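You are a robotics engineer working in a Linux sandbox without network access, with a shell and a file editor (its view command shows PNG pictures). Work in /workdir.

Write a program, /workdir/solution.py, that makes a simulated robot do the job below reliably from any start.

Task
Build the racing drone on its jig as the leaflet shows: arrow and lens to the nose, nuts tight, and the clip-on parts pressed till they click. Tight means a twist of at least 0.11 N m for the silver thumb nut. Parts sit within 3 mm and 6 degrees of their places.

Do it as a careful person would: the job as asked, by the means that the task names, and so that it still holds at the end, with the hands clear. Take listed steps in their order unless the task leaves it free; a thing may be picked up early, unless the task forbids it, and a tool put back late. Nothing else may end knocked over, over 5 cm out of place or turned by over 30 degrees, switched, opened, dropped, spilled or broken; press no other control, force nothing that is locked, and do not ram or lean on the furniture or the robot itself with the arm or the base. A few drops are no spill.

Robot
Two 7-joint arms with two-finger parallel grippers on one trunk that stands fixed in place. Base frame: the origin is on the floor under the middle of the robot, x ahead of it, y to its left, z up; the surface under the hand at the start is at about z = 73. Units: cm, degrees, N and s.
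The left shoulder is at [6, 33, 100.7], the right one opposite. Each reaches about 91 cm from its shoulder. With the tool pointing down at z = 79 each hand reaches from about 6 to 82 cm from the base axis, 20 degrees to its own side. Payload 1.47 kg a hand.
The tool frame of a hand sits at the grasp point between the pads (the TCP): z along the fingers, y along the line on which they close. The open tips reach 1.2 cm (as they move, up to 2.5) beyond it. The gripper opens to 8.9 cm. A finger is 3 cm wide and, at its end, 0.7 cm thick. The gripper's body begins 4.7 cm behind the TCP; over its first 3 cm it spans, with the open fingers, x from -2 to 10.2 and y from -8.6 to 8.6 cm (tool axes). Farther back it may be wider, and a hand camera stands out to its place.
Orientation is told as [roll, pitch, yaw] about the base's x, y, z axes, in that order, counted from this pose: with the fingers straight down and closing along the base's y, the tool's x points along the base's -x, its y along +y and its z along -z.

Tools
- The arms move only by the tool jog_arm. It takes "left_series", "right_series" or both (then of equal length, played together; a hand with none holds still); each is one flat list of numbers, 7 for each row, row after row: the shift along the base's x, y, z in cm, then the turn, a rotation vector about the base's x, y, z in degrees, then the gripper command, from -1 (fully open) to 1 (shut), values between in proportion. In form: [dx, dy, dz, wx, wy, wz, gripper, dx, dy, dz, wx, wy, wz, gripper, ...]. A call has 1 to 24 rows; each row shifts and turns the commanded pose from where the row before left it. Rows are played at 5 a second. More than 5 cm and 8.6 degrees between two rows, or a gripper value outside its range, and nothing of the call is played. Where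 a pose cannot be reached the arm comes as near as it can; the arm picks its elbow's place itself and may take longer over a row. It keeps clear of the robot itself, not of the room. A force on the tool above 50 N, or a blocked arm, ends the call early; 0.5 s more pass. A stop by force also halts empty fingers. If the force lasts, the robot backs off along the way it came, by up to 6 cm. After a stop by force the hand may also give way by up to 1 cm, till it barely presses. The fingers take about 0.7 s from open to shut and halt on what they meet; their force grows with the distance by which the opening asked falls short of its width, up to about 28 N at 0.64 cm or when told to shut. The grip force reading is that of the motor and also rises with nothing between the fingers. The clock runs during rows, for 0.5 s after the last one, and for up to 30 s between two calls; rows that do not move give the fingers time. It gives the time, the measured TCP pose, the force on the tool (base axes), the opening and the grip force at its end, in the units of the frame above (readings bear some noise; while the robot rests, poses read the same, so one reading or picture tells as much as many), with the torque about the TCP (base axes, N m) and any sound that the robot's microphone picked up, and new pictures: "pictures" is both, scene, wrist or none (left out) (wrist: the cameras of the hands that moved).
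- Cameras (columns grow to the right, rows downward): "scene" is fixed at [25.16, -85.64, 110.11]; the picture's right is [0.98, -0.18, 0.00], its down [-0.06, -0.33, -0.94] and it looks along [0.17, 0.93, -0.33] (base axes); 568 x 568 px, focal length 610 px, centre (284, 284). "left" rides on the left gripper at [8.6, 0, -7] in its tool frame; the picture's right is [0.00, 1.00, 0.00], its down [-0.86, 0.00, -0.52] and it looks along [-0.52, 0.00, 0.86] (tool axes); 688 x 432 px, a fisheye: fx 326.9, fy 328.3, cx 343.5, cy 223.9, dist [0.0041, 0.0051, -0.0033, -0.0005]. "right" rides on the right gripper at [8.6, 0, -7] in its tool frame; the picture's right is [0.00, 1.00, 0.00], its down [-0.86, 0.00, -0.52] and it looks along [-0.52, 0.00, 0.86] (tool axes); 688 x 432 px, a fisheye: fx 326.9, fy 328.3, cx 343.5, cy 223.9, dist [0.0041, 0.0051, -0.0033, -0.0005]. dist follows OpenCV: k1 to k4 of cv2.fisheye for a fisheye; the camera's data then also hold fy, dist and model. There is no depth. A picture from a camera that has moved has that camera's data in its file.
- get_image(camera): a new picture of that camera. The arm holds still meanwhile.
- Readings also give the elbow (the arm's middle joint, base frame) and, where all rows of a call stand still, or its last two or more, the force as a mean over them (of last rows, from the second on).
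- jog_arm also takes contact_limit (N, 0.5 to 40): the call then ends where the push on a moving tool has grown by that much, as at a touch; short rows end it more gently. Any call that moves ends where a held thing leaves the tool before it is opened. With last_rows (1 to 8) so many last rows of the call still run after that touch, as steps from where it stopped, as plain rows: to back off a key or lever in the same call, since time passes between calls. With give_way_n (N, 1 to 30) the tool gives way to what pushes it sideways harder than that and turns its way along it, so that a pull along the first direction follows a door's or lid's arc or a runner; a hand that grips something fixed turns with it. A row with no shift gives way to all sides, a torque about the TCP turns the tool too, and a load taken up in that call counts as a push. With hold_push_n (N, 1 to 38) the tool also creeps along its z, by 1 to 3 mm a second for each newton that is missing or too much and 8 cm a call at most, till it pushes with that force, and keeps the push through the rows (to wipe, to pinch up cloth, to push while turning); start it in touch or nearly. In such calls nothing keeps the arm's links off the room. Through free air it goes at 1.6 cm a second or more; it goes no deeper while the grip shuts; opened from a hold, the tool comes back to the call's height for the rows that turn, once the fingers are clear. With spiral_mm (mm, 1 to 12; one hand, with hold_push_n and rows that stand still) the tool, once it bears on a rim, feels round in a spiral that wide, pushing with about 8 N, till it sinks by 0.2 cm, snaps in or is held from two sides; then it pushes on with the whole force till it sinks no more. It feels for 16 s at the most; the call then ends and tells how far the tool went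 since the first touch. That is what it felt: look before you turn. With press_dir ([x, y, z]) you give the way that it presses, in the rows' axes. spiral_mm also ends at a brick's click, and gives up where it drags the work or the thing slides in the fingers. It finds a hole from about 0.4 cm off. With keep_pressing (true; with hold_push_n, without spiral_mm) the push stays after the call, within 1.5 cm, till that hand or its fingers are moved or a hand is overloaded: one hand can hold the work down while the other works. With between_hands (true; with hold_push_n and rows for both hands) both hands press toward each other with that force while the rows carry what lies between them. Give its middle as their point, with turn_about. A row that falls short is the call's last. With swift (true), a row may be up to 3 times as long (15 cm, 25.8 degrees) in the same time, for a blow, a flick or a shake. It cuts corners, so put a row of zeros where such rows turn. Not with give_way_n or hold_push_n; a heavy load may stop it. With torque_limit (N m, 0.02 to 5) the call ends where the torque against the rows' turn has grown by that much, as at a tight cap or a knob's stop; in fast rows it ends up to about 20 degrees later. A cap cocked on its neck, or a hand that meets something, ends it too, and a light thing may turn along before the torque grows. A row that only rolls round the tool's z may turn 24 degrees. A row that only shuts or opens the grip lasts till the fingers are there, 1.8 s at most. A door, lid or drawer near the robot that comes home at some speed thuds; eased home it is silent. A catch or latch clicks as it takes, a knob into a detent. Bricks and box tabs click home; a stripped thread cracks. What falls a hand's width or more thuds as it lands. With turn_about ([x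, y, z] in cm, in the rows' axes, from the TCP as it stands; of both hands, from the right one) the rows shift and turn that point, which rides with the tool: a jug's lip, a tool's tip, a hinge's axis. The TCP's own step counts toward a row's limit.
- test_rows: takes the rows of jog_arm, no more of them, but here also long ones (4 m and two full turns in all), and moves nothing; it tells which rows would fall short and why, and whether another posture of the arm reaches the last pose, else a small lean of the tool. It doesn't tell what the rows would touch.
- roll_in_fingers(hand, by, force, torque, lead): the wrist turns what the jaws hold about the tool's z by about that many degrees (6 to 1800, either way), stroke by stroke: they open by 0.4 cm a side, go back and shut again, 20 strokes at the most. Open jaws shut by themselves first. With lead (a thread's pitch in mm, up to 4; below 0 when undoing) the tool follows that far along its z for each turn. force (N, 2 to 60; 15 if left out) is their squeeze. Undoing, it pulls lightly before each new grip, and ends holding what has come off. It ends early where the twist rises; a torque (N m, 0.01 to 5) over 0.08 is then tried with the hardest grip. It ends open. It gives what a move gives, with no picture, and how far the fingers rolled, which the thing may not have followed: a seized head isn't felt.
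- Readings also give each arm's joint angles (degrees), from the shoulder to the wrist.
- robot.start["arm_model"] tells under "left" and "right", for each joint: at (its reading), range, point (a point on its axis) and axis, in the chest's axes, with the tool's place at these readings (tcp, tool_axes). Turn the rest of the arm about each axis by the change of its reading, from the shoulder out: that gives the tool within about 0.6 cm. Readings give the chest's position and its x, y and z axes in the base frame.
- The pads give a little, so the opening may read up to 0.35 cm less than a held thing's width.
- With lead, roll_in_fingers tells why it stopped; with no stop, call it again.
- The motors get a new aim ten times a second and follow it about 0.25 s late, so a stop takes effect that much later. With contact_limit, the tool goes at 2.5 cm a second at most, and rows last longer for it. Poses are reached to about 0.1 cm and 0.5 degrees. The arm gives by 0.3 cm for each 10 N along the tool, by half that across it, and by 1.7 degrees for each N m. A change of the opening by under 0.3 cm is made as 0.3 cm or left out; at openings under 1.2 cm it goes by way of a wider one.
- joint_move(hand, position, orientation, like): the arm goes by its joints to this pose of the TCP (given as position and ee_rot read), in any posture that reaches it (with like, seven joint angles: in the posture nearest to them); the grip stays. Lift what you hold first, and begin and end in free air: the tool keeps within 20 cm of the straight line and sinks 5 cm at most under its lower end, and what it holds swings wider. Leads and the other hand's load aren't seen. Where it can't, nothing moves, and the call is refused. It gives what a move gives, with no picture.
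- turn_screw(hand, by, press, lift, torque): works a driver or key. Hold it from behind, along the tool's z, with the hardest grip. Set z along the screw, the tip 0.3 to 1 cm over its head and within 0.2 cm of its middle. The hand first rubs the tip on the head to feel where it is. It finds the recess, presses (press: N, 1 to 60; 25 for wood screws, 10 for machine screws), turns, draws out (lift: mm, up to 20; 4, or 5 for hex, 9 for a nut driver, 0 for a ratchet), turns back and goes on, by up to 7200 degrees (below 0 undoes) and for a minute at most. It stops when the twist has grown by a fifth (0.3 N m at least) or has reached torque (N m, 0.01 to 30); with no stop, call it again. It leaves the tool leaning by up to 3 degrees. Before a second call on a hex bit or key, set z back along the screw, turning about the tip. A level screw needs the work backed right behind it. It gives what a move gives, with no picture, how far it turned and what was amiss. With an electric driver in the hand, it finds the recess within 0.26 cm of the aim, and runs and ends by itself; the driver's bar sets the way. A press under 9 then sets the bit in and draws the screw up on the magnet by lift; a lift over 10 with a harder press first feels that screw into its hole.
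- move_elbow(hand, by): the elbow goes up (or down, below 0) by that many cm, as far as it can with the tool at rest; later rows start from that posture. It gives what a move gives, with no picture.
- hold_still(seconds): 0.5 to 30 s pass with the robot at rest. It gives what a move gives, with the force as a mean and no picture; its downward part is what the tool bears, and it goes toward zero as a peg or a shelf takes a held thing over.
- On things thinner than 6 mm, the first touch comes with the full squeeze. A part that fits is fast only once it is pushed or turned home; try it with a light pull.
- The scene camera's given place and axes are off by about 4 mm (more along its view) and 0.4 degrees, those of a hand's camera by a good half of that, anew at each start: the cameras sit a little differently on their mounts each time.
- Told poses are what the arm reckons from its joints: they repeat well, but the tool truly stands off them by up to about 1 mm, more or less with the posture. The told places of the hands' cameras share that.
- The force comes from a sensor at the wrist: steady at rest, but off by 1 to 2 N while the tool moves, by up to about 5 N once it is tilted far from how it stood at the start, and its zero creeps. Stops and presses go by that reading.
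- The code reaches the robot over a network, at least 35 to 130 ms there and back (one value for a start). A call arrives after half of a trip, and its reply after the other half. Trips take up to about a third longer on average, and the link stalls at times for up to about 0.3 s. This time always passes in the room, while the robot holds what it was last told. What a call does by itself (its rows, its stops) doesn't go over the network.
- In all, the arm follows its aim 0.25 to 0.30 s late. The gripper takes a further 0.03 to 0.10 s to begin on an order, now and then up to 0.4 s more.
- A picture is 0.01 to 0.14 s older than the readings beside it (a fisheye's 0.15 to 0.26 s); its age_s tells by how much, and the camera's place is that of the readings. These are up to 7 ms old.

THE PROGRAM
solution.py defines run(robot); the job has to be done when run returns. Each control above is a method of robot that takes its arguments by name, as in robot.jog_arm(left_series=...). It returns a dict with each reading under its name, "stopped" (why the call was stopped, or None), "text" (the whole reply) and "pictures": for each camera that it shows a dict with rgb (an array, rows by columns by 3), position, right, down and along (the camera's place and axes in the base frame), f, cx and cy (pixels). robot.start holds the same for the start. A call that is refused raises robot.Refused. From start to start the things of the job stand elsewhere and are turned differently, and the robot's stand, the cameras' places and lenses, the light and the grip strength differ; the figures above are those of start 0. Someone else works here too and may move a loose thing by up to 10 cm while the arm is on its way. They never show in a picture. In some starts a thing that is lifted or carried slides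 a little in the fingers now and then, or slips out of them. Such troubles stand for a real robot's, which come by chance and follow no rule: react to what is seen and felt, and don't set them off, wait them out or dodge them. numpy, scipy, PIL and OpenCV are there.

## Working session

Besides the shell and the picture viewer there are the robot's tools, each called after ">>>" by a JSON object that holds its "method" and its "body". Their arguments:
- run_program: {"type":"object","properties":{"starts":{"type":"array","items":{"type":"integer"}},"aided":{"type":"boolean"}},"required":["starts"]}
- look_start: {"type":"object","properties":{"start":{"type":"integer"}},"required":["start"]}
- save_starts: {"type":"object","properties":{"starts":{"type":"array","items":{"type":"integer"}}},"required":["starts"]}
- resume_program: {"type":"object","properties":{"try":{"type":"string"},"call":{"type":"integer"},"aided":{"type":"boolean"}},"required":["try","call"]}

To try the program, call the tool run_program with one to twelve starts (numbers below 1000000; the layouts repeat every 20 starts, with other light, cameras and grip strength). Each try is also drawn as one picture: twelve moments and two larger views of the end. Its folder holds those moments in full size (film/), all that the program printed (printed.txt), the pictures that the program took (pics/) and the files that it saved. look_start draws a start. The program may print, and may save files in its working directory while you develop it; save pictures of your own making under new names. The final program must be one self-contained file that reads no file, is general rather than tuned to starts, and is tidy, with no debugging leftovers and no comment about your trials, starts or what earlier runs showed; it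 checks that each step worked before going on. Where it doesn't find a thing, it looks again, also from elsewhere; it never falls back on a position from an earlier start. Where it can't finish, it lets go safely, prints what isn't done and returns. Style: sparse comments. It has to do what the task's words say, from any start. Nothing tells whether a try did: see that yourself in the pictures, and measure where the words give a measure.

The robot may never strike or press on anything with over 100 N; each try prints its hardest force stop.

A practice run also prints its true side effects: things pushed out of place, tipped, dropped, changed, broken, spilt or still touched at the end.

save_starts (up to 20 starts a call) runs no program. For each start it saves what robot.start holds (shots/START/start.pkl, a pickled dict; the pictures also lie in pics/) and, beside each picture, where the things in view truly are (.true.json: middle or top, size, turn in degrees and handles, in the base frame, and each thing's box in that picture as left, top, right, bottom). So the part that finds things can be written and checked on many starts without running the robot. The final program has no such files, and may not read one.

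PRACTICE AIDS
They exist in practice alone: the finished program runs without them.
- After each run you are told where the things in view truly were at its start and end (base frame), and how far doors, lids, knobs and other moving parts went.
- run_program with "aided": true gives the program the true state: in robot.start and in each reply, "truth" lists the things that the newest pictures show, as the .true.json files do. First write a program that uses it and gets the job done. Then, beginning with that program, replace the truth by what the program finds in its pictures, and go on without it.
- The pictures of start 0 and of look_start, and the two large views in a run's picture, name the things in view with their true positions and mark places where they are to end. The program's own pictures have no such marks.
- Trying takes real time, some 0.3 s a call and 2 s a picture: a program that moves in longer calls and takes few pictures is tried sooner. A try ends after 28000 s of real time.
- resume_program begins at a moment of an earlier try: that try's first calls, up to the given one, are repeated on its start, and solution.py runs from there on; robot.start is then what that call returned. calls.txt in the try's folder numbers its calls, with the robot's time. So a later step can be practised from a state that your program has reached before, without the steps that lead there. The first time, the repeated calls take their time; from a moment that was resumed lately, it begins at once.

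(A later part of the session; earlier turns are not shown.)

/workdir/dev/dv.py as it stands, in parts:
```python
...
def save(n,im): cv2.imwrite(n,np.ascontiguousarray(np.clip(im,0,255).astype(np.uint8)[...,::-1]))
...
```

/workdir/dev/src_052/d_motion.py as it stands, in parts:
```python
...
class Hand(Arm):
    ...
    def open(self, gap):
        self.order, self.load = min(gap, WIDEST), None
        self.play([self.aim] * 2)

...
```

>>> {"method": "run_program", "body": {"starts": [144,145,147,148,149,150,151,152,153,154], "aided": false}}

```text
start 144: the program ran to its end; ended at 1682 s after 590 calls; force stops 0; side effects: none; picture: runs/053_start144/film.png
truly, at the start (base frame, cm): red motor arm middle [33.4, 34.6, 74.5], turned 82.0 degrees; blue motor arm middle [29.7, -14.0, 74.5], turned -75.0 degrees; red motor arm middle [38.7, 33.8, 74.5], turned 90.0 degrees; blue motor arm middle [41.3, -5.7, 74.5], turned -104.0 degrees; gold clamp plate middle [56.8, 37.3, 74.3], turned -123.0 degrees; green speed board middle [50.9, 28.0, 73.4], turned 147.0 degrees; purple flight board middle [30.8, 16.6, 73.4], turned -49.0 degrees; drone top deck middle [55.5, -14.0, 74.7], turned 15.0 degrees; orange camera pod middle [30.6, 2.0, 74.3], turned -25.0 degrees; green antenna mount middle [43.7, 29.4, 73.9], turned -101.0 degrees; silver thumb nut middle [65.2, 17.7, 73.6], turned 18.0 degrees; silver thumb nut middle [54.4, -0.6, 73.6], turned -112.0 degrees; silver thumb nut middle [58.8, -4.5, 73.6], turned 140.0 degrees; silver thumb nut middle [68.1, -17.3, 73.6], turned -88.0 degrees; yellow clip-in battery middle [67.9, 26.3, 74.6], turned 173.0 degrees; red quick-release propeller middle [36.6, 50.1, 73.8], turned 19.0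 degrees
truly, at the end (base frame, cm): red motor arm middle [43.4, 18.0, 76.2], turned 135.0 degrees; blue motor arm middle [53.4, 18.0, 76.2], turned 46.0 degrees; red motor arm middle [53.5, 8.1, 76.2], turned -45.0 degrees; blue motor arm middle [43.5, 8.1, 76.2], turned -135.0 degrees; gold clamp plate middle [48.5, 13.0, 75.4], turned 180.0 degrees; green speed board middle [48.4, 13.0, 76.0], turned 90.0 degrees; purple flight board middle [48.4, 13.0, 76.8], turned -90.0 degrees; drone top deck middle [48.5, 13.0, 77.3], turned 90.0 degrees; orange camera pod middle [42.1, 13.0, 76.1], turned -90.0 degrees; green antenna mount middle [54.3, 13.1, 77.7], turned 91.0 degrees; silver thumb nut middle [51.2, 10.3, 79.3], turned -25.0 degrees; silver thumb nut middle [45.8, 10.3, 79.3], turned -150.0 degrees; silver thumb nut middle [51.1, 15.7, 79.3], turned 89.0 degrees; silver thumb nut middle [45.7, 15.7, 79.3], turned -93.0 degrees; yellow clip-in battery middle [48.5, 13.0, 80.3], turned 91.0 degrees; red quick-release propeller middle [56.1, 4.1, 77.9], turned -36.0 degrees
the blue arm slipped out of the fingers
The drone is built.

start 145: the program ran to its end; ended at 1647 s after 609 calls; force stops 0; side effects: none; picture: runs/053_start145/film.png
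truly, at the start (base frame, cm): red motor arm middle [33.0, 11.1, 74.5], turned 63.0 degrees; blue motor arm middle [40.2, -25.1, 74.5], turned -13.0 degrees; red motor arm middle [45.9, 23.8, 74.5], turned -180.0 degrees; blue motor arm middle [35.0, -15.0, 74.5], turned -97.0 degrees; gold clamp plate middle [61.7, 29.1, 74.3], turned -104.0 degrees; green speed board middle [43.7, 30.0, 73.4], turned -7.0 degrees; purple flight board middle [63.2, 18.6, 73.4], turned -61.0 degrees; drone top deck middle [46.9, -9.8, 74.7], turned -41.0 degrees; orange camera pod middle [30.1, 1.8, 74.3], turned 17.0 degrees; green antenna mount middle [31.9, 23.1, 73.9], turned 168.0 degrees; silver thumb nut middle [66.5, -5.9, 73.6], turned 87.0 degrees; silver thumb nut middle [28.8, -11.9, 73.6], turned 42.0 degrees; silver thumb nut middle [30.4, -6.0, 73.6], turned -31.0 degrees; silver thumb nut middle [48.8, -21.9, 73.6], turned 19.0 degrees; yellow clip-in battery middle [63.2, 10.0, 74.6], turned 176.0 degrees; red quick-release propeller middle [42.2, 50.0, 73.8], turned -19.0 degrees
truly, at the end (base frame, cm): red motor arm middle [43.5, 12.9, 76.2], turned 136.0 degrees; blue motor arm middle [53.5, 13.0, 76.2], turned 46.0 degrees; red motor arm middle [53.5, 3.1, 76.2], turned -45.0 degrees; blue motor arm middle [43.6, 3.1, 76.2], turned -135.0 degrees; gold clamp plate middle [48.5, 8.0, 75.4], turned -90.0 degrees; green speed board middle [48.5, 8.0, 76.0], turned -90.0 degrees; purple flight board middle [48.5, 8.0, 76.8], turned -90.0 degrees; drone top deck middle [48.6, 8.0, 77.3], turned -90.0 degrees; orange camera pod middle [42.2, 8.0, 76.1], turned -90.0 degrees; green antenna mount middle [54.3, 8.0, 77.7], turned 90.0 degrees; silver thumb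 nut middle [45.8, 5.3, 79.3], turned 80.0 degrees; silver thumb nut middle [51.2, 10.7, 79.3], turned 41.0 degrees; silver thumb nut middle [51.2, 5.3, 79.3], turned -40.0 degrees; silver thumb nut middle [45.8, 10.7, 79.3], turned 7.0 degrees; yellow clip-in battery middle [48.6, 8.0, 80.3], turned -90.0 degrees; red quick-release propeller middle [39.6, 15.1, 77.9], turned -64.0 degrees
the blue arm has slid in the fingers
the speed board has slid in the fingers
the blue propeller slipped out of the fingers
The drone is built.

start 147: the program ran to its end; ended at 1954 s after 731 calls; force stops 0; side effects: none; picture: runs/053_start147/film.png
truly, at the start (base frame, cm): red motor arm middle [30.0, 30.9, 74.5], turned -108.0 degrees; blue motor arm middle [29.8, -3.5, 74.5], turned -81.0 degrees; red motor arm middle [39.1, 27.9, 74.5], turned -117.0 degrees; blue motor arm middle [43.2, -7.1, 74.5], turned -180.0 degrees; gold clamp plate middle [54.2, 26.1, 74.3], turned -89.0 degrees; green speed board middle [64.5, 22.9, 73.4], turned 68.0 degrees; purple flight board middle [63.9, 1.5, 73.4], turned 23.0 degrees; drone top deck middle [39.1, -15.1, 74.7], turned -161.0 degrees; orange camera pod middle [30.1, 17.5, 74.3], turned 97.0 degrees; green antenna mount middle [53.4, -3.3, 73.9], turned -6.0 degrees; silver thumb nut middle [58.2, -11.6, 73.6], turned -36.0 degrees; silver thumb nut middle [65.0, -20.8, 73.6], turned -96.0 degrees; silver thumb nut middle [66.5, -15.7, 73.6], turned 53.0 degrees; silver thumb nut middle [63.0, -7.0, 73.6], turned -156.0 degrees; yellow clip-in battery middle [53.5, 38.5, 74.6], turned 161.0 degrees; red quick-release propeller middle [33.2, 49.6, 73.8], turned -179.0 degrees
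truly, at the end (base frame, cm): red motor arm middle [43.6, 13.1, 76.2], turned 135.0 degrees; blue motor arm middle [53.4, 13.1, 76.2], turned 46.0 degrees; red motor arm middle [53.5, 3.1, 76.2], turned -45.0 degrees; blue motor arm middle [43.5, 3.1, 76.2], turned -135.0 degrees; gold clamp plate middle [48.4, 8.0, 75.4], turned -90.0 degrees; green speed board middle [48.4, 8.0, 76.0], turned 90.0 degrees; purple flight board middle [48.4, 8.0, 76.8], turned -90.0 degrees; drone top deck middle [48.5, 8.1, 77.3], turned -90.0 degrees; orange camera pod middle [42.2, 8.1, 76.1], turned -90.0 degrees; green antenna mount middle [54.3, 8.1, 77.7], turned -90.0 degrees; silver thumb nut middle [51.2, 5.4, 79.3], turned -45.0 degrees; silver thumb nut middle [45.8, 10.8, 79.3], turned -100.0 degrees; silver thumb nut middle [51.2, 10.8, 79.3], turned 46.0 degrees; silver thumb nut middle [45.8, 5.4, 79.3], turned -157.0 degrees; yellow clip-in battery middle [48.5, 8.1, 80.3], turned 90.0 degrees; red quick-release propeller middle [57.4, 0.9, 77.9], turned 116.0 degrees
the blue arm slipped out of the fingers
the flight board slipped out of the fingers
The drone is built.

start 148: the program ran to its end; ended at 1614 s after 545 calls; force stops 0; side effects: none; picture: runs/053_start148/film.png
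truly, at the start (base frame, cm): red motor arm middle [25.9, 31.4, 74.5], turned 86.0 degrees; blue motor arm middle [24.0, -4.6, 74.5], turned 81.0 degrees; red motor arm middle [37.5, 31.7, 74.5], turned 113.0 degrees; blue motor arm middle [31.0, -16.9, 74.5], turned -88.0 degrees; gold clamp plate middle [56.0, 26.5, 74.3], turned -78.0 degrees; green speed board middle [60.8, 16.0, 73.4], turned -85.0 degrees; purple flight board middle [46.8, 29.3, 73.4], turned -146.0 degrees; drone top deck middle [65.7, -16.4, 74.7], turned -129.0 degrees; orange camera pod middle [40.3, -7.2, 74.3], turned 144.0 degrees; green antenna mount middle [25.1, 21.0, 73.9], turned 59.0 degrees; silver thumb nut middle [56.4, -0.6, 73.6], turned -32.0 degrees; silver thumb nut middle [48.9, 22.9, 73.6], turned -112.0 degrees; silver thumb nut middle [26.5, -15.5, 73.6], turned -65.0 degrees; silver thumb nut middle [50.5, -6.7, 73.6], turned -53.0 degrees; yellow clip-in battery middle [28.1, 6.5, 74.6], turned -86.0 degrees; red quick-release propeller middle [34.4, 46.8, 73.8], turned 139.0 degrees
truly, at the end (base frame, cm): red motor arm middle [38.5, 12.9, 76.2], turned 136.0 degrees; blue motor arm middle [48.4, 13.1, 76.2], turned 47.0 degrees; red motor arm middle [48.5, 3.1, 76.2], turned -44.0 degrees; blue motor arm middle [38.5, 3.1, 76.2], turned -135.0 degrees; gold clamp plate middle [43.5, 8.0, 75.4], turned -89.0 degrees; green speed board middle [43.4, 8.0, 76.0], turned -89.0 degrees; purple flight board middle [43.4, 8.0, 76.8], turned -89.0 degrees; drone top deck middle [43.5, 8.1, 77.3], turned -89.0 degrees; orange camera pod middle [37.1, 8.0, 76.1], turned -90.0 degrees; green antenna mount middle [49.3, 8.1, 77.7], turned 1.0 degrees; silver thumb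 nut middle [40.8, 5.3, 79.3], turned -61.0 degrees; silver thumb nut middle [46.2, 5.3, 79.3], turned 178.0 degrees; silver thumb nut middle [40.7, 10.7, 79.3], turned -87.0 degrees; silver thumb nut middle [46.1, 10.7, 79.3], turned -60.0 degrees; yellow clip-in battery middle [43.5, 8.1, 80.3], turned -89.0 degrees; red quick-release propeller middle [52.7, 0.4, 77.9], turned 87.0 degrees
the blue arm slipped out of the fingers
The drone is built.

start 149: the program ran to its end; ended at 1829 s after 629 calls; force stops 0; side effects: none; picture: runs/053_start149/film.png
truly, at the start (base frame, cm): red motor arm middle [52.1, 32.4, 74.5], turned 69.0 degrees; blue motor arm middle [46.7, -8.4, 74.5], turned -109.0 degrees; red motor arm middle [47.8, 5.7, 74.5], turned 55.0 degrees; blue motor arm middle [53.6, -12.3, 74.5], turned -87.0 degrees; gold clamp plate middle [73.0, 29.0, 74.3], turned -93.0 degrees; green speed board middle [60.7, 26.8, 73.4], turned 65.0 degrees; purple flight board middle [80.8, 21.4, 73.4], turned 92.0 degrees; drone top deck middle [71.4, -10.5, 74.7], turned -88.0 degrees; orange camera pod middle [54.7, 21.8, 74.3], turned 8.0 degrees; green antenna mount middle [43.3, 31.2, 73.9], turned 52.0 degrees; silver thumb nut middle [63.3, -7.6, 73.6], turned -67.0 degrees; silver thumb nut middle [59.4, -15.8, 73.6], turned 159.0 degrees; silver thumb nut middle [61.7, -22.7, 73.6], turned 49.0 degrees; silver thumb nut middle [79.8, 1.4, 73.6], turned -75.0 degrees; yellow clip-in battery middle [80.0, 10.8, 74.6], turned 99.0 degrees; red quick-release propeller middle [53.3, 49.8, 73.8], turned -83.0 degrees
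truly, at the end (base frame, cm): red motor arm middle [58.5, 13.0, 76.2], turned 136.0 degrees; blue motor arm middle [68.5, 13.0, 76.2], turned 44.0 degrees; red motor arm middle [68.4, 3.0, 76.2], turned -45.0 degrees; blue motor arm middle [58.5, 3.1, 76.2], turned -135.0 degrees; gold clamp plate middle [63.5, 8.0, 75.4], turned -90.0 degrees; green speed board middle [63.5, 8.0, 76.0], turned 90.0 degrees; purple flight board middle [63.5, 8.0, 76.8], turned -90.0 degrees; drone top deck middle [63.5, 8.1, 77.3], turned -90.0 degrees; orange camera pod middle [57.2, 8.0, 76.1], turned -90.0 degrees; green antenna mount middle [69.3, 8.0, 77.7], turned 0.0 degrees; silver thumb nut middle [60.8, 5.3, 79.3], turned -100.0 degrees; silver thumb nut middle [66.2, 10.7, 79.3], turned 156.0 degrees; silver thumb nut middle [60.8, 10.7, 79.3], turned 48.0 degrees; silver thumb nut middle [66.2, 5.3, 79.3], turned -112.0 degrees; yellow clip-in battery middle [63.5, 8.1, 80.3], turned 90.0 degrees; red quick-release propeller middle [54.4, 16.3, 77.9], turned -124.0 degrees
the grip on the red arm is amiss
The drone is built.

start 150: the program ran to its end; ended at 1827 s after 632 calls; force stops 0; side effects: none; picture: runs/053_start150/film.png
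truly, at the start (base frame, cm): red motor arm middle [32.3, 11.4, 74.5], turned 86.0 degrees; blue motor arm middle [36.8, -25.7, 74.5], turned 122.0 degrees; red motor arm middle [40.4, 17.7, 74.5], turned 55.0 degrees; blue motor arm middle [64.7, -27.6, 74.5], turned 59.0 degrees; gold clamp plate middle [58.5, 18.0, 74.3], turned -90.0 degrees; green speed board middle [66.0, 36.6, 73.4], turned 100.0 degrees; purple flight board middle [50.1, 17.2, 73.4], turned -71.0 degrees; drone top deck middle [51.5, -21.9, 74.7], turned -108.0 degrees; orange camera pod middle [32.8, -0.2, 74.3], turned 76.0 degrees; green antenna mount middle [46.5, -32.4, 73.9], turned 113.0 degrees; silver thumb nut middle [52.8, -36.5, 73.6], turned 36.0 degrees; silver thumb nut middle [65.7, 12.0, 73.6], turned -150.0 degrees; silver thumb nut middle [33.0, -13.3, 73.6], turned 47.0 degrees; silver thumb nut middle [28.7, -42.5, 73.6], turned 60.0 degrees; yellow clip-in battery middle [64.7, 1.4, 74.6], turned 27.0 degrees; red quick-release propeller middle [34.8, 32.9, 73.8], turned -142.0 degrees
truly, at the end (base frame, cm): red motor arm middle [53.5, -6.9, 76.2], turned -45.0 degrees; blue motor arm middle [43.5, -6.9, 76.2], turned -135.0 degrees; red motor arm middle [43.5, 3.0, 76.2], turned 135.0 degrees; blue motor arm middle [53.5, 3.0, 76.2], turned 44.0 degrees; gold clamp plate middle [48.5, -1.9, 75.4], turned -90.0 degrees; green speed board middle [48.5, -1.9, 76.0], turned 90.0 degrees; purple flight board middle [48.5, -1.9, 76.8], turned -90.0 degrees; drone top deck middle [48.5, -2.0, 77.3], turned -90.0 degrees; orange camera pod middle [42.2, -1.9, 76.1], turned -90.0 degrees; green antenna mount middle [54.3, -1.9, 77.7], turned 0.0 degrees; silver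 thumb nut middle [51.2, 0.8, 79.3], turned 33.0 degrees; silver thumb nut middle [51.2, -4.6, 79.3], turned 142.0 degrees; silver thumb nut middle [45.8, -4.6, 79.3], turned 46.0 degrees; silver thumb nut middle [45.8, 0.8, 79.3], turned 71.0 degrees; yellow clip-in battery middle [48.5, -2.0, 80.3], turned 90.0 degrees; red quick-release propeller middle [56.3, -8.7, 77.9], turned 175.0 degrees
the grip on the blue arm is amiss
The drone is built.

start 151: the program ran to its end; ended at 1562 s after 520 calls; force stops 0; side effects: none; picture: runs/053_start151/film.png
truly, at the start (base frame, cm): red motor arm middle [25.2, 15.9, 74.5], turned 103.0 degrees; blue motor arm middle [30.3, -18.8, 74.5], turned -91.0 degrees; red motor arm middle [33.1, 16.7, 74.5], turned 93.0 degrees; blue motor arm middle [43.5, -20.1, 74.5], turned 55.0 degrees; gold clamp plate middle [51.7, 21.9, 74.3], turned -73.0 degrees; green speed board middle [59.9, 0.2, 73.4], turned 154.0 degrees; purple flight board middle [42.9, 21.7, 73.4], turned -99.0 degrees; drone top deck middle [27.5, -6.2, 74.7], turned -79.0 degrees; orange camera pod middle [24.0, -25.2, 74.3], turned -13.0 degrees; green antenna mount middle [59.3, -11.2, 73.9], turned -80.0 degrees; silver thumb nut middle [56.1, -24.2, 73.6], turned 83.0 degrees; silver thumb nut middle [46.2, -46.8, 73.6], turned -92.0 degrees; silver thumb nut middle [39.4, -34.4, 73.6], turned 51.0 degrees; silver thumb nut middle [50.9, -17.6, 73.6], turned -121.0 degrees; yellow clip-in battery middle [59.0, 9.6, 74.6], turned -100.0 degrees; red quick-release propeller middle [37.5, 35.5, 73.8], turned -101.0 degrees
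truly, at the end (base frame, cm): red motor arm middle [38.5, 3.0, 76.2], turned 136.0 degrees; blue motor arm middle [38.6, -7.0, 76.2], turned -134.0 degrees; red motor arm middle [48.6, -6.9, 76.2], turned -45.0 degrees; blue motor arm middle [48.4, 3.1, 76.2], turned 47.0 degrees; gold clamp plate middle [43.5, -2.0, 75.4], turned -90.0 degrees; green speed board middle [43.5, -2.0, 76.0], turned 90.0 degrees; purple flight board middle [43.5, -2.0, 76.8], turned -90.0 degrees; drone top deck middle [43.5, -1.9, 77.3], turned -90.0 degrees; orange camera pod middle [37.2, -2.0, 76.1], turned -90.0 degrees; green antenna mount middle [49.3, -2.0, 77.7], turned 1.0 degrees; silver thumb nut middle [46.2, -4.7, 79.3], turned 64.0 degrees; silver thumb nut middle [40.8, 0.7, 79.3], turned -75.0 degrees; silver thumb nut middle [46.2, 0.7, 79.3], turned 46.0 degrees; silver thumb nut middle [40.8, -4.7, 79.3], turned -130.0 degrees; yellow clip-in battery middle [43.5, -1.9, 80.3], turned -89.0 degrees; red quick-release propeller middle [50.9, -9.0, 77.9], turned -155.0 degrees
The drone is built.

start 152: the program ran to its end; ended at 2361 s after 857 calls; force stops 0; side effects: none; picture: runs/053_start152/film.png
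truly, at the start (base frame, cm): red motor arm middle [48.5, 31.0, 74.5], turned -1.0 degrees; blue motor arm middle [24.5, -20.2, 74.5], turned -101.0 degrees; red motor arm middle [29.5, 27.9, 74.5], turned -162.0 degrees; blue motor arm middle [40.6, -17.8, 74.5], turned 178.0 degrees; gold clamp plate middle [52.0, 22.1, 74.3], turned -85.0 degrees; green speed board middle [45.1, 53.6, 73.4], turned 160.0 degrees; purple flight board middle [27.9, 7.8, 73.4], turned 92.0 degrees; drone top deck middle [54.1, -44.8, 74.7], turned 67.0 degrees; orange camera pod middle [25.4, 16.8, 74.3], turned 75.0 degrees; green antenna mount middle [59.8, 1.4, 73.9], turned -150.0 degrees; silver thumb nut middle [49.2, -32.6, 73.6], turned 98.0 degrees; silver thumb nut middle [55.2, -0.7, 73.6], turned 89.0 degrees; silver thumb nut middle [51.2, -15.5, 73.6], turned -48.0 degrees; silver thumb nut middle [50.1, -7.9, 73.6], turned -98.0 degrees; yellow clip-in battery middle [58.5, 12.2, 74.6], turned 168.0 degrees; red quick-release propeller middle [37.7, 41.9, 73.8], turned -8.0 degrees
truly, at the end (base frame, cm): red motor arm middle [38.5, 7.9, 76.3], turned 136.0 degrees; blue motor arm middle [48.3, 8.1, 76.2], turned 47.0 degrees; red motor arm middle [48.6, -2.0, 76.2], turned -44.0 degrees; blue motor arm middle [38.6, -2.0, 76.2], turned -134.0 degrees; gold clamp plate middle [43.5, 3.0, 75.4], turned -90.0 degrees; green speed board middle [43.5, 3.0, 76.0], turned 90.0 degrees; purple flight board middle [43.5, 3.0, 76.8], turned -90.0 degrees; drone top deck middle [43.5, 2.9, 77.3], turned 90.0 degrees; orange camera pod middle [37.2, 3.0, 76.1], turned -90.0 degrees; green antenna mount middle [49.3, 3.0, 77.8], turned -1.0 degrees; silver thumb nut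 middle [51.8, 7.5, 74.0], turned 137.0 degrees; yellow clip-in battery middle [58.5, 12.2, 74.6], turned 168.0 degrees; red quick-release propeller middle [37.7, 41.9, 73.8], turned -8.0 degrees; blue quick-release propeller middle [39.6, -40.6, 73.8], turned -103.0 degrees; red quick-release propeller middle [65.7, 43.4, 73.8], turned 66.0 degrees; blue quick-release propeller middle [57.8, -26.7, 73.8], turned 92.0 degrees
the nut doesn't sit as it should
no nut is within reach
no nut is within reach
no nut is within reach
no nut is within reach
the fingers met something
no nut is within reach
the nut could not be put in
Not done: nut, battery, blue propeller, red propeller, blue propeller, red propeller

start 153: the program ran to its end; ended at 1591 s after 537 calls; force stops 0; side effects: none; picture: runs/053_start153/film.png
truly, at the start (base frame, cm): red motor arm middle [30.4, 35.0, 74.5], turned 67.0 degrees; blue motor arm middle [31.6, -5.7, 74.5], turned -82.0 degrees; red motor arm middle [47.8, 31.4, 74.5], turned 74.0 degrees; blue motor arm middle [38.8, -8.0, 74.5], turned -88.0 degrees; gold clamp plate middle [59.6, 36.2, 74.3], turned -95.0 degrees; green speed board middle [28.4, 10.5, 73.4], turned -18.0 degrees; purple flight board middle [62.7, 23.7, 73.4], turned -81.0 degrees; drone top deck middle [54.5, -3.2, 74.7], turned -72.0 degrees; orange camera pod middle [37.7, 5.3, 74.3], turned 79.0 degrees; green antenna mount middle [28.6, 5.1, 73.9], turned -128.0 degrees; silver thumb nut middle [65.9, -3.7, 73.6], turned -176.0 degrees; silver thumb nut middle [44.1, -0.5, 73.6], turned 67.0 degrees; silver thumb nut middle [44.6, -6.6, 73.6], turned -128.0 degrees; silver thumb nut middle [65.5, 1.4, 73.6], turned -74.0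 degrees; yellow clip-in battery middle [31.3, 23.9, 74.6], turned 50.0 degrees; red quick-release propeller middle [46.6, 55.6, 73.8], turned -114.0 degrees
truly, at the end (base frame, cm): red motor arm middle [43.5, 17.9, 76.2], turned 135.0 degrees; blue motor arm middle [53.4, 18.0, 76.2], turned 45.0 degrees; red motor arm middle [53.5, 8.0, 76.2], turned -45.0 degrees; blue motor arm middle [43.5, 8.0, 76.2], turned -135.0 degrees; gold clamp plate middle [48.5, 13.0, 75.4], turned -90.0 degrees; green speed board middle [48.5, 13.0, 76.0], turned 90.0 degrees; purple flight board middle [48.5, 13.0, 76.8], turned -90.0 degrees; drone top deck middle [48.5, 12.9, 77.3], turned -90.0 degrees; orange camera pod middle [42.2, 13.0, 76.1], turned -90.0 degrees; green antenna mount middle [54.3, 13.0, 77.7], turned 1.0 degrees; silver thumb nut middle [45.8, 15.7, 79.3], turned 146.0 degrees; silver thumb nut middle [45.8, 10.3, 79.3], turned 38.0 degrees; silver thumb nut middle [51.2, 10.3, 79.3], turned -134.0 degrees; silver thumb nut middle [51.2, 15.7, 79.3], turned -115.0 degrees; yellow clip-in battery middle [48.5, 12.9, 80.3], turned 90.0 degrees; red quick-release propeller middle [39.7, 21.7, 77.9], turned -154.0 degrees
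the grip on the red arm is amiss
The drone is built.

start 154: the program ran to its end; ended at 1597 s after 527 calls; force stops 0; side effects: none; picture: runs/053_start154/film.png
truly, at the start (base frame, cm): red motor arm middle [29.6, 25.4, 74.5], turned -91.0 degrees; blue motor arm middle [24.2, -11.5, 74.5], turned 99.0 degrees; red motor arm middle [38.9, 26.6, 74.5], turned 147.0 degrees; blue motor arm middle [33.7, -12.8, 74.5], turned -90.0 degrees; gold clamp plate middle [50.3, 31.5, 74.3], turned -89.0 degrees; green speed board middle [53.4, 22.7, 73.4], turned -160.0 degrees; purple flight board middle [27.1, 9.2, 73.4], turned 119.0 degrees; drone top deck middle [50.3, -16.2, 74.7], turned -4.0 degrees; orange camera pod middle [25.8, -2.1, 74.3], turned -94.0 degrees; green antenna mount middle [40.0, -20.9, 73.9], turned -39.0 degrees; silver thumb nut middle [43.2, -10.6, 73.6], turned 66.0 degrees; silver thumb nut middle [45.7, 19.8, 73.6], turned -9.0 degrees; silver thumb nut middle [54.5, -6.6, 73.6], turned 77.0 degrees; silver thumb nut middle [30.6, 2.6, 73.6], turned 136.0 degrees; yellow clip-in battery middle [57.6, 14.4, 74.6], turned 14.0 degrees; red quick-release propeller middle [36.5, 42.6, 73.8], turned -126.0 degrees
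truly, at the end (base frame, cm): red motor arm middle [38.5, 13.0, 76.2], turned 136.0 degrees; blue motor arm middle [48.3, 13.1, 76.2], turned 47.0 degrees; red motor arm middle [48.4, 3.1, 76.2], turned -45.0 degrees; blue motor arm middle [38.5, 3.1, 76.2], turned -135.0 degrees; gold clamp plate middle [43.5, 8.1, 75.4], turned -90.0 degrees; green speed board middle [43.5, 8.0, 76.0], turned -90.0 degrees; drone top deck middle [43.5, 8.1, 77.3], turned -90.0 degrees; orange camera pod middle [37.1, 8.0, 76.1], turned -89.0 degrees; green antenna mount middle [49.3, 8.1, 77.7], turned 90.0 degrees; silver thumb nut middle [40.8, 10.7, 79.3], turned 52.0 degrees; silver thumb nut middle [40.8, 5.3, 79.3], turned -74.0 degrees; silver thumb nut middle [46.2, 10.7, 79.3], turned 75.0 degrees; silver thumb nut middle [46.2, 5.3, 79.3], turned 91.0 degrees; yellow clip-in battery middle [43.5, 8.1, 80.3], turned 90.0 degrees; red quick-release propeller middle [51.3, 1.2, 77.9], turned 175.0 degrees; blue quick-release propeller middle [36.5, 0.2, 77.9], turned 55.0 degrees
The drone is built.
```

View /workdir/runs/053_start152/film.png

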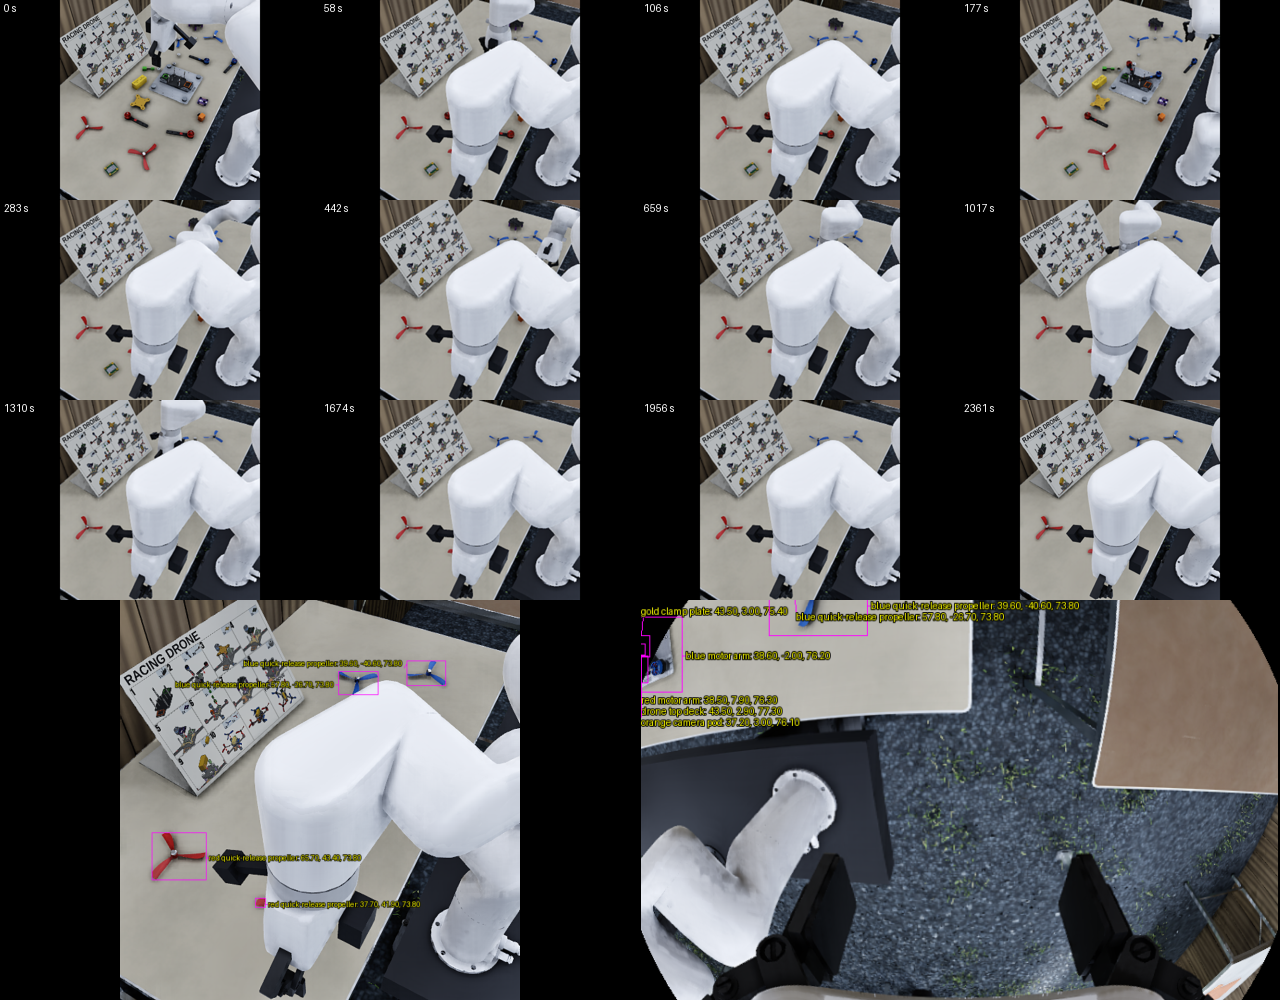

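```bash
cd /workdir; ls runs/053_start152 runs/053_start152/pics | head -20; grep -n "roll_in" runs/053_start152/calls.txt | cut -c1-200; cat dev/o2.py; cat dev/h_base.py; cat dev/h_e2.py
```

```text
runs/053_start152:
calls.txt
film
film.png
pics
printed.txt
solution.py

runs/053_start152/pics:
000_left.json
000_left.png
000_right.json
000_right.png
000_scene.json
000_scene.png
007_left.json
007_left.png
010_left.json
010_left.png
012_left.json
321:321 658.7 s roll_in_fingers
322:322 716.3 s roll_in_fingers
340:340 768.3 s roll_in_fingers
341:341 779.8 s roll_in_fingers
374:374 888.6 s roll_in_fingers
375:375 965.3 s roll_in_fingers
376:376 976.2 s roll_in_fingers
395:395 1028.2 s roll_in_fingers
396:396 1044.5 s roll_in_fingers
397:397 1107.3 s roll_in_fingers
398:398 1174.8 s roll_in_fingers
399:399 1243.9 s roll_in_fingers
400:400 1291.0 s roll_in_fingers
477:477 1500.6 s roll_in_fingers
478:478 1578.0 s roll_in_fingers
479:479 1589.5 s roll_in_fingers
import sys,os,glob,types
exec(''.join(open(f).read() for f in sorted(glob.glob('/workdir/src/*.py'))))
os.chdir('/tmp'); exec(open('/workdir/dev/h_base.py').read()); os.chdir('/workdir')
from PIL import Image
def view_of(p):
    return View(p,types.SimpleNamespace(T=pose(p['tcp'],p['R']),gap=p['gap'],mount=p['mount']))
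def load(run,n): return undump(None,f'/workdir/runs/{run}/s{n}.pkl'),pickle.load(open(f'/workdir/runs/{run}/pics.pkl','rb'))
def sheet(ims,cols=2):
    ims=list(ims)
    while len(ims)%cols: ims.append(ims[0]*0)
    Image.fromarray(np.uint8(np.vstack([np.hstack(ims[i:i+cols]) for i in range(0,len(ims),cols)]))).save('/workdir/view/a.png')
import pickle, time, io, sys, traceback
np.set_printoptions(precision=2,suppress=True,linewidth=190)
PICS=[]; TAG=['']; CALLS=[0]
LOG=open('log.txt','w')
def say(*a):
    s=' '.join(str(x) for x in a); LOG.write('# '+s+'\n'); LOG.flush()
def look(self):
    p=self.robot.get_image(camera=self.side)['pictures'][self.side]; CALLS[0]+=1
    p=dict(p,tcp=self.T[:3,3],R=self.T[:3,:3],gap=self.gap,hand=self.side,tag=TAG[0],mount=self.mount.copy(),q=self.read('joint angles'),call=CALLS[0],load=self.load and (self.load.kind.name,self.load.T.copy())); PICS.append(p)
    v=View(p,self); v.index=len(PICS)-1; LOG.write('%d pic %d\n'%(CALLS[0],v.index))
    return v
Hand.look=look; Hand.force=property(lambda s:s.read("force"))
_call=Hand.call
def call(self,name,**k):
    try: r=_call(self,name,**k); CALLS[0]+=1
    except Trouble as e:
        say('REFUSED',name,str(e)[:300]); raise
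    LOG.write('%d %s %s %s -> %s %s F%s M%s gap %.2f %s\n'%(CALLS[0],self.side,name,{a:(b if 'series' not in a else len(b)//7) for a,b in k.items() if a not in('like','orientation','position','hand')},self.T[:3,3],self.read('ee_rot'),self.force,self.read('moment'),self.gap,(r.get('stopped') or '')[:200].replace('; the commanded pose now lies on the row\'s line, as far along as the tool got','').replace('the force on the tool changed by as much as was asked','TOUCH')))
    t=[l for l in r['text'].split('\n') if l and not l.startswith(('left_','right_','chest','clock','stopped in')) and 'joints allow' not in l]
    if name=='roll_in_fingers' or 'heard' in r['text']: t.append(str({k:v for k,v in r.items() if not k.startswith(('left','right','chest','text','pic'))}))
    if t: LOG.write('    '+' | '.join(t)[:600]+'\n')
    LOG.flush()
    return r
Hand.call=call
_cf=Hand.can_follow
def can_follow(self,poses):
    CALLS[0]+=1; return _cf(self,poses)
Hand.can_follow=can_follow
def note(self,what,*a):
    if what=='refine': LOG.write('  refine %s %.2f sup %.2f %s %.1f\n'%(key(a[0].kind),a[0].score,a[1],a[0].place,yaw_of(a[0].lying)))
    elif what=='spot': say('spot',key(a[0].kind),'score %.2f sup %.2f'%(a[0].score,a[1]),a[0].place,'%.1f'%yaw_of(a[0].lying),*(['%s:%.2f/%.2f'%(key(o[1].kind).split('#')[-1],o[0],o[1].score) for o in a[2][1:]] if a[0].kind.name in self.upset else []))
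    elif what=='touch': say('touch %.2f'%a[1],a[2])
    elif what=='grip': say('grip gap %.2f'%a[0].gap,offset(a[2],a[1]))
    else: say(what,*['sup %.2f'%x.support if isinstance(x,Fit) else x for x in a])
Bench.note=note
def key(k): return k.name+('' if k not in GRIPS or rests(k.name)[0] is k else '#%d'%rests(k.name,True).index(k))
def kinds():
    ks=[v for v in globals().values() if isinstance(v,Kind)]+list(ARMS.values())+list(PROPELLERS.values())
    return {key(k):k for k in ks+list(GRIPS)}
def dump(b,name):
    th=lambda t:(key(t.kind),t.T,t.score)
    d=dict(upset=b.upset,calls=CALLS[0],readings={k:v for k,v in b.readings.items() if k!='pictures'},level=b.level,jig=b.jig.T,active=b.active and b.active.side,
      loose=[th(t) for t in b.loose],built=[th(t) for t in b.built],fixed=[th(t) for t in b.fixed],parts=[b.built.index(s.part) if s.part else None for s in b.steps],
      table={k:(v.solids if k=='leaflet' else v) for k,v in vars(b.table).items()},
      hands=[{k:(v and th(v) if k=='load' else v) for k,v in vars(h).items() if k not in('robot','readings','reply')} for h in b.hands])
    pickle.dump(d,open(name,'wb')); say('STATE',name,'call',CALLS[0])
def undump(robot,name):
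    d=pickle.load(open(name,'rb')); K=kinds(); th=lambda t:Thing(K[t[0]],t[1],t[2])
    b=object.__new__(BENCH); b.readings=d['readings']; b.level=d['level']; b.jig=Thing(JIG,d['jig']); b.hands=[]; CALLS[0]=d['calls']
    if robot: b.readings.update({k:v for k,v in robot.start.items() if k!='pictures'})
    for hd in d['hands']:
        h=Hand.__new__(Hand); vars(h).update(hd); h.base_way,h.wrist_way=np.sign([h.axes[0,2],-h.axes[6]@h.tcp[:3,2]]); h.robot=robot; h.readings=b.readings; h.load=hd['load'] and th(hd['load']); b.hands.append(h)
    b.active=next((h for h in b.hands if h.side==d['active']),None)
    if robot:
        for h in b.hands: h.aim=h.T; h.order=h.gap
        b.active=max(b.hands,key=lambda h:norm(h.T[:3,3]-b.park(h)[:3,3]))
    b.loose,b.built,b.fixed=[[th(t) for t in d[k]] for k in('loose','built','fixed')]
    b.steps=leaflet_steps(); b.tried=[]; b.upset=d.get('upset',set())
    for s,i in zip(b.steps,d['parts']): s.part=None if i is None else b.built[i]; s.done=i is not None
    b.table=Table.__new__(Table); vars(b.table).update(d['table']); L=Shape(); L.solids=d['table']['leaflet']; b.table.leaflet=L
    return b
BENCH=Bench
RESUME=None; UPTO=19
_B=Bench; _start=Bench.start; _complete=Bench.complete; _run=run
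def start(self):
    if not RESUME: _start(self); dump(self,'s0.pkl')
def complete(self,step):
    i=self.steps.index(step)
    if step.part or i>=UPTO: return
    _complete(self,step); dump(self,'s%d.pkl'%(i+1))
Bench.start=start; Bench.complete=complete
def run(robot):
    global Bench
    t0=time.time()
    if RESUME: Bench=lambda robot:undump(robot,RESUME)
    try: _run(robot)
    except Exception: print(traceback.format_exc()[-500:]); say('CRASH',traceback.format_exc())
    finally:
        import resource; say('RSS',resource.getrusage(resource.RUSAGE_SELF).ru_maxrss//1024,'cpu %.0f'%time.process_time()); pickle.dump(PICS,open('pics.pkl','wb'))
```

```bash
cd /workdir; sed -n 376,412p runs/053_start152/calls.txt | tr '\n' ';'; echo; ls runs/053_start152/pics/*.png | sed 's/.*\///' | tr '\n' ' '; cat runs/053_start152/pics/012_left.json | head -50
```

```text
376 976.2 s roll_in_fingers;377 977.2 s jog_arm;378 978.6 s jog_arm;379 980.0 s jog_arm;380 980.1 s get_image;381 981.2 s jog_arm;382 984.0 s joint_move;383 984.1 s get_image;384 984.3 s test_rows;385 988.7 s jog_arm;386 991.8 s jog_arm;387 992.8 s jog_arm;388 994.0 s jog_arm;389 994.1 s get_image;390 997.8 s jog_arm;391 997.9 s get_image;392 999.6 s jog_arm;393 1002.2 s jog_arm;394 1017.2 s jog_arm;395 1028.2 s roll_in_fingers;396 1044.5 s roll_in_fingers;397 1107.3 s roll_in_fingers;398 1174.8 s roll_in_fingers;399 1243.9 s roll_in_fingers;400 1291.0 s roll_in_fingers;401 1292.0 s jog_arm;402 1293.5 s jog_arm;403 1295.3 s jog_arm;404 1295.4 s get_image;405 1301.0 s jog_arm;406 1303.4 s jog_arm;407 1303.5 s get_image;408 1307.8 s jog_arm;409 1307.8 s get_image;410 1309.0 s jog_arm;411 1310.2 s jog_arm;412 1311.2 s jog_arm;
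000_left.png 000_right.png 000_scene.png 007_left.png 010_left.png 012_left.png 014_left.png 017_left.png 021_right.png 023_right.png 025_right.png 028_right.png 038_right.png 040_right.png 042_right.png 045_right.png 047_right.png 049_right.png 060_left.png 062_left.png 064_left.png 067_left.png 069_left.png 071_left.png 075_right.png 082_right.png 085_right.png 093_right.png 097_right.png 104_right.png 107_right.png 115_right.png 120_left.png 127_left.png 130_left.png 143_left.png 146_left.png 153_left.png 163_right.png 170_right.png 174_right.png 186_right.png 190_left.png 198_left.png 200_left.png 207_left.png 210_left.png 218_left.png 220_left.png 227_left.png 231_right.png 239_right.png 242_right.png 249_right.png 254_left.png 260_left.png 270_right.png 277_right.png 286_right.png 293_right.png 295_right.png 304_right.png 306_right.png 308_right.png 314_right.png 317_right.png 328_right.png 332_right.png 339_right.png 341_right.png 349_right.png 352_right.png 358_right.png 360_right.png 371_right.png 374_right.png 376_right.png 378_right.png 380_right.png 393_right.png 403_right.png 405_right.png 407_right.png 409_right.png 416_right.png 418_right.png 429_right.png 432_right.png 438_right.png 440_right.png 457_right.png 460_right.png 462_right.png 469_left.png 471_left.png 473_left.png 475_left.png 478_right.png 480_right.png 482_right.png 484_right.png 486_right.png 490_left.png 494_right.png 496_right.png 498_right.png 500_right.png 504_left.png 506_left.png 508_left.png 510_left.png 512_left.png 514_left.png 517_right.png 520_right.png 526_right.png 528_right.png 540_right.png 547_left.png 549_left.png 551_left.png 553_left.png 556_right.png 558_right.png 560_right.png 562_right.png 564_right.png 567_right.png 569_right.png 571_right.png 573_right.png 576_left.png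 578_left.png 580_left.png 582_left.png 584_left.png 586_left.png 590_right.png 597_left.png 599_left.png 601_left.png 603_left.png 606_right.png 608_right.png 610_right.png 612_right.png 614_right.png 617_right.png 621_left.png 625_right.png 628_right.png 630_right.png 632_right.png 634_right.png 638_left.png 640_left.png 642_left.png 644_left.png 646_left.png 648_left.png 651_right.png 658_left.png 660_left.png 662_left.png 664_left.png 667_right.png 669_right.png 671_right.png 673_right.png 675_right.png 678_right.png 682_left.png 687_right.png 689_right.png 691_right.png 693_right.png 696_left.png 698_left.png 700_left.png 702_left.png 704_left.png 706_left.png 709_right.png 716_left.png 718_left.png 720_left.png 722_left.png 725_right.png 727_right.png 729_right.png 731_right.png 734_left.png 738_right.png 742_right.png 744_right.png 746_right.png 748_right.png 751_left.png 753_left.png 755_left.png 757_left.png 759_left.png 761_left.png 764_right.png 768_left.png 772_right.png 776_left.png 780_right.png 784_left.png 786_left.png 789_right.png 791_right.png 794_right.png 798_left.png 801_left.png 810_left.png 812_left.png 814_left.png 816_left.png 819_right.png 821_right.png 823_right.png 825_right.png 827_right.png 830_right.png 832_right.png 834_right.png 836_right.png 839_left.png 841_left.png 843_left.png 845_left.png 847_left.png 849_left.png 852_right.png 857_left.png 861_right.png 865_left.png 868_left.png 871_left.png 873_left.png 876_right.png 878_right.png 880_right.png 884_left.png 888_right.png 892_left.png 895_left.png 897_left.png 900_left.png 902_left.png 904_left.png 906_left.png 908_left.png 910_left.png 912_left.png 914_left.png {"position": [56.5, 39.56, 115.01], "right": [-0.001, -1.0, 0.0042], "down": [-0.9614, 0.0021, 0.2752], "along": [-0.2752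, -0.0039, -0.9614], "f": 326.9, "cx": 343.5, "cy": 223.9, "fy": 328.3, "dist": [0.0041, 0.0051, -0.0033, -0.0005], "model": "fisheye", "age_s": 0.199}
```

```bash
cd /workdir; python -c "
from PIL import Image
import numpy as np
n=[374,376,378,380,393,403]
ims=[np.array(Image.open(f'runs/053_start152/pics/{i}_right.png').convert('RGB')) for i in n]
Image.fromarray(np.vstack([np.hstack(ims[i:i+2]) for i in range(0,6,2)])).save('view/a.png')"
```

```text
(no output)
```

View /workdir/view/a.png

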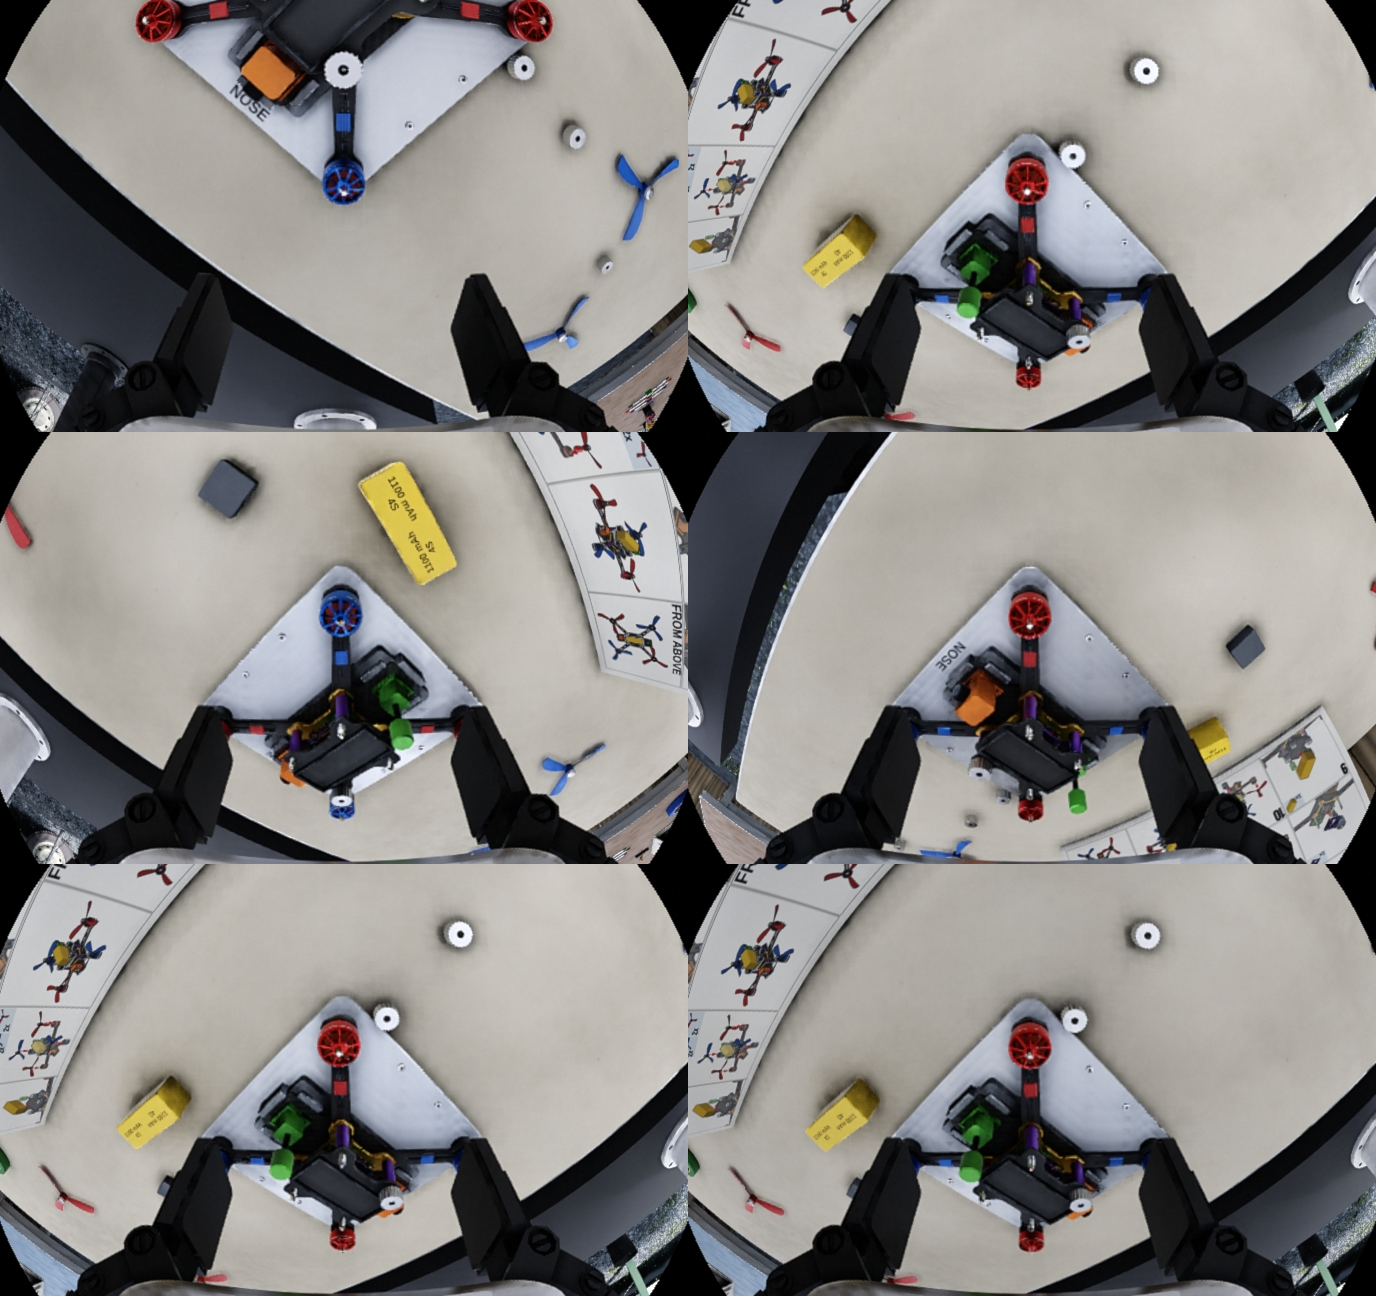

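```bash
cd /workdir; python -c "
from PIL import Image
import numpy as np
n=[432,438,440,457,460,462]
ims=[np.array(Image.open(f'runs/053_start152/pics/{i}_right.png').convert('RGB')) for i in n]
Image.fromarray(np.vstack([np.hstack(ims[i:i+2]) for i in range(0,6,2)])).save('view/a.png')"; sed -n 310,325p runs/053_start152/calls.txt | tr '\n' ';'
```

```text
310 579.8 s test_rows;311 585.1 s jog_arm;312 588.1 s jog_arm;313 589.2 s jog_arm;314 590.4 s jog_arm;315 590.5 s get_image;316 593.8 s jog_arm;317 593.8 s get_image;318 595.6 s jog_arm;319 596.8 s jog_arm;320 599.8 s jog_arm;321 658.7 s roll_in_fingers;322 716.3 s roll_in_fingers;323 717.4 s jog_arm;324 718.8 s jog_arm;325 720.2 s jog_arm;
```

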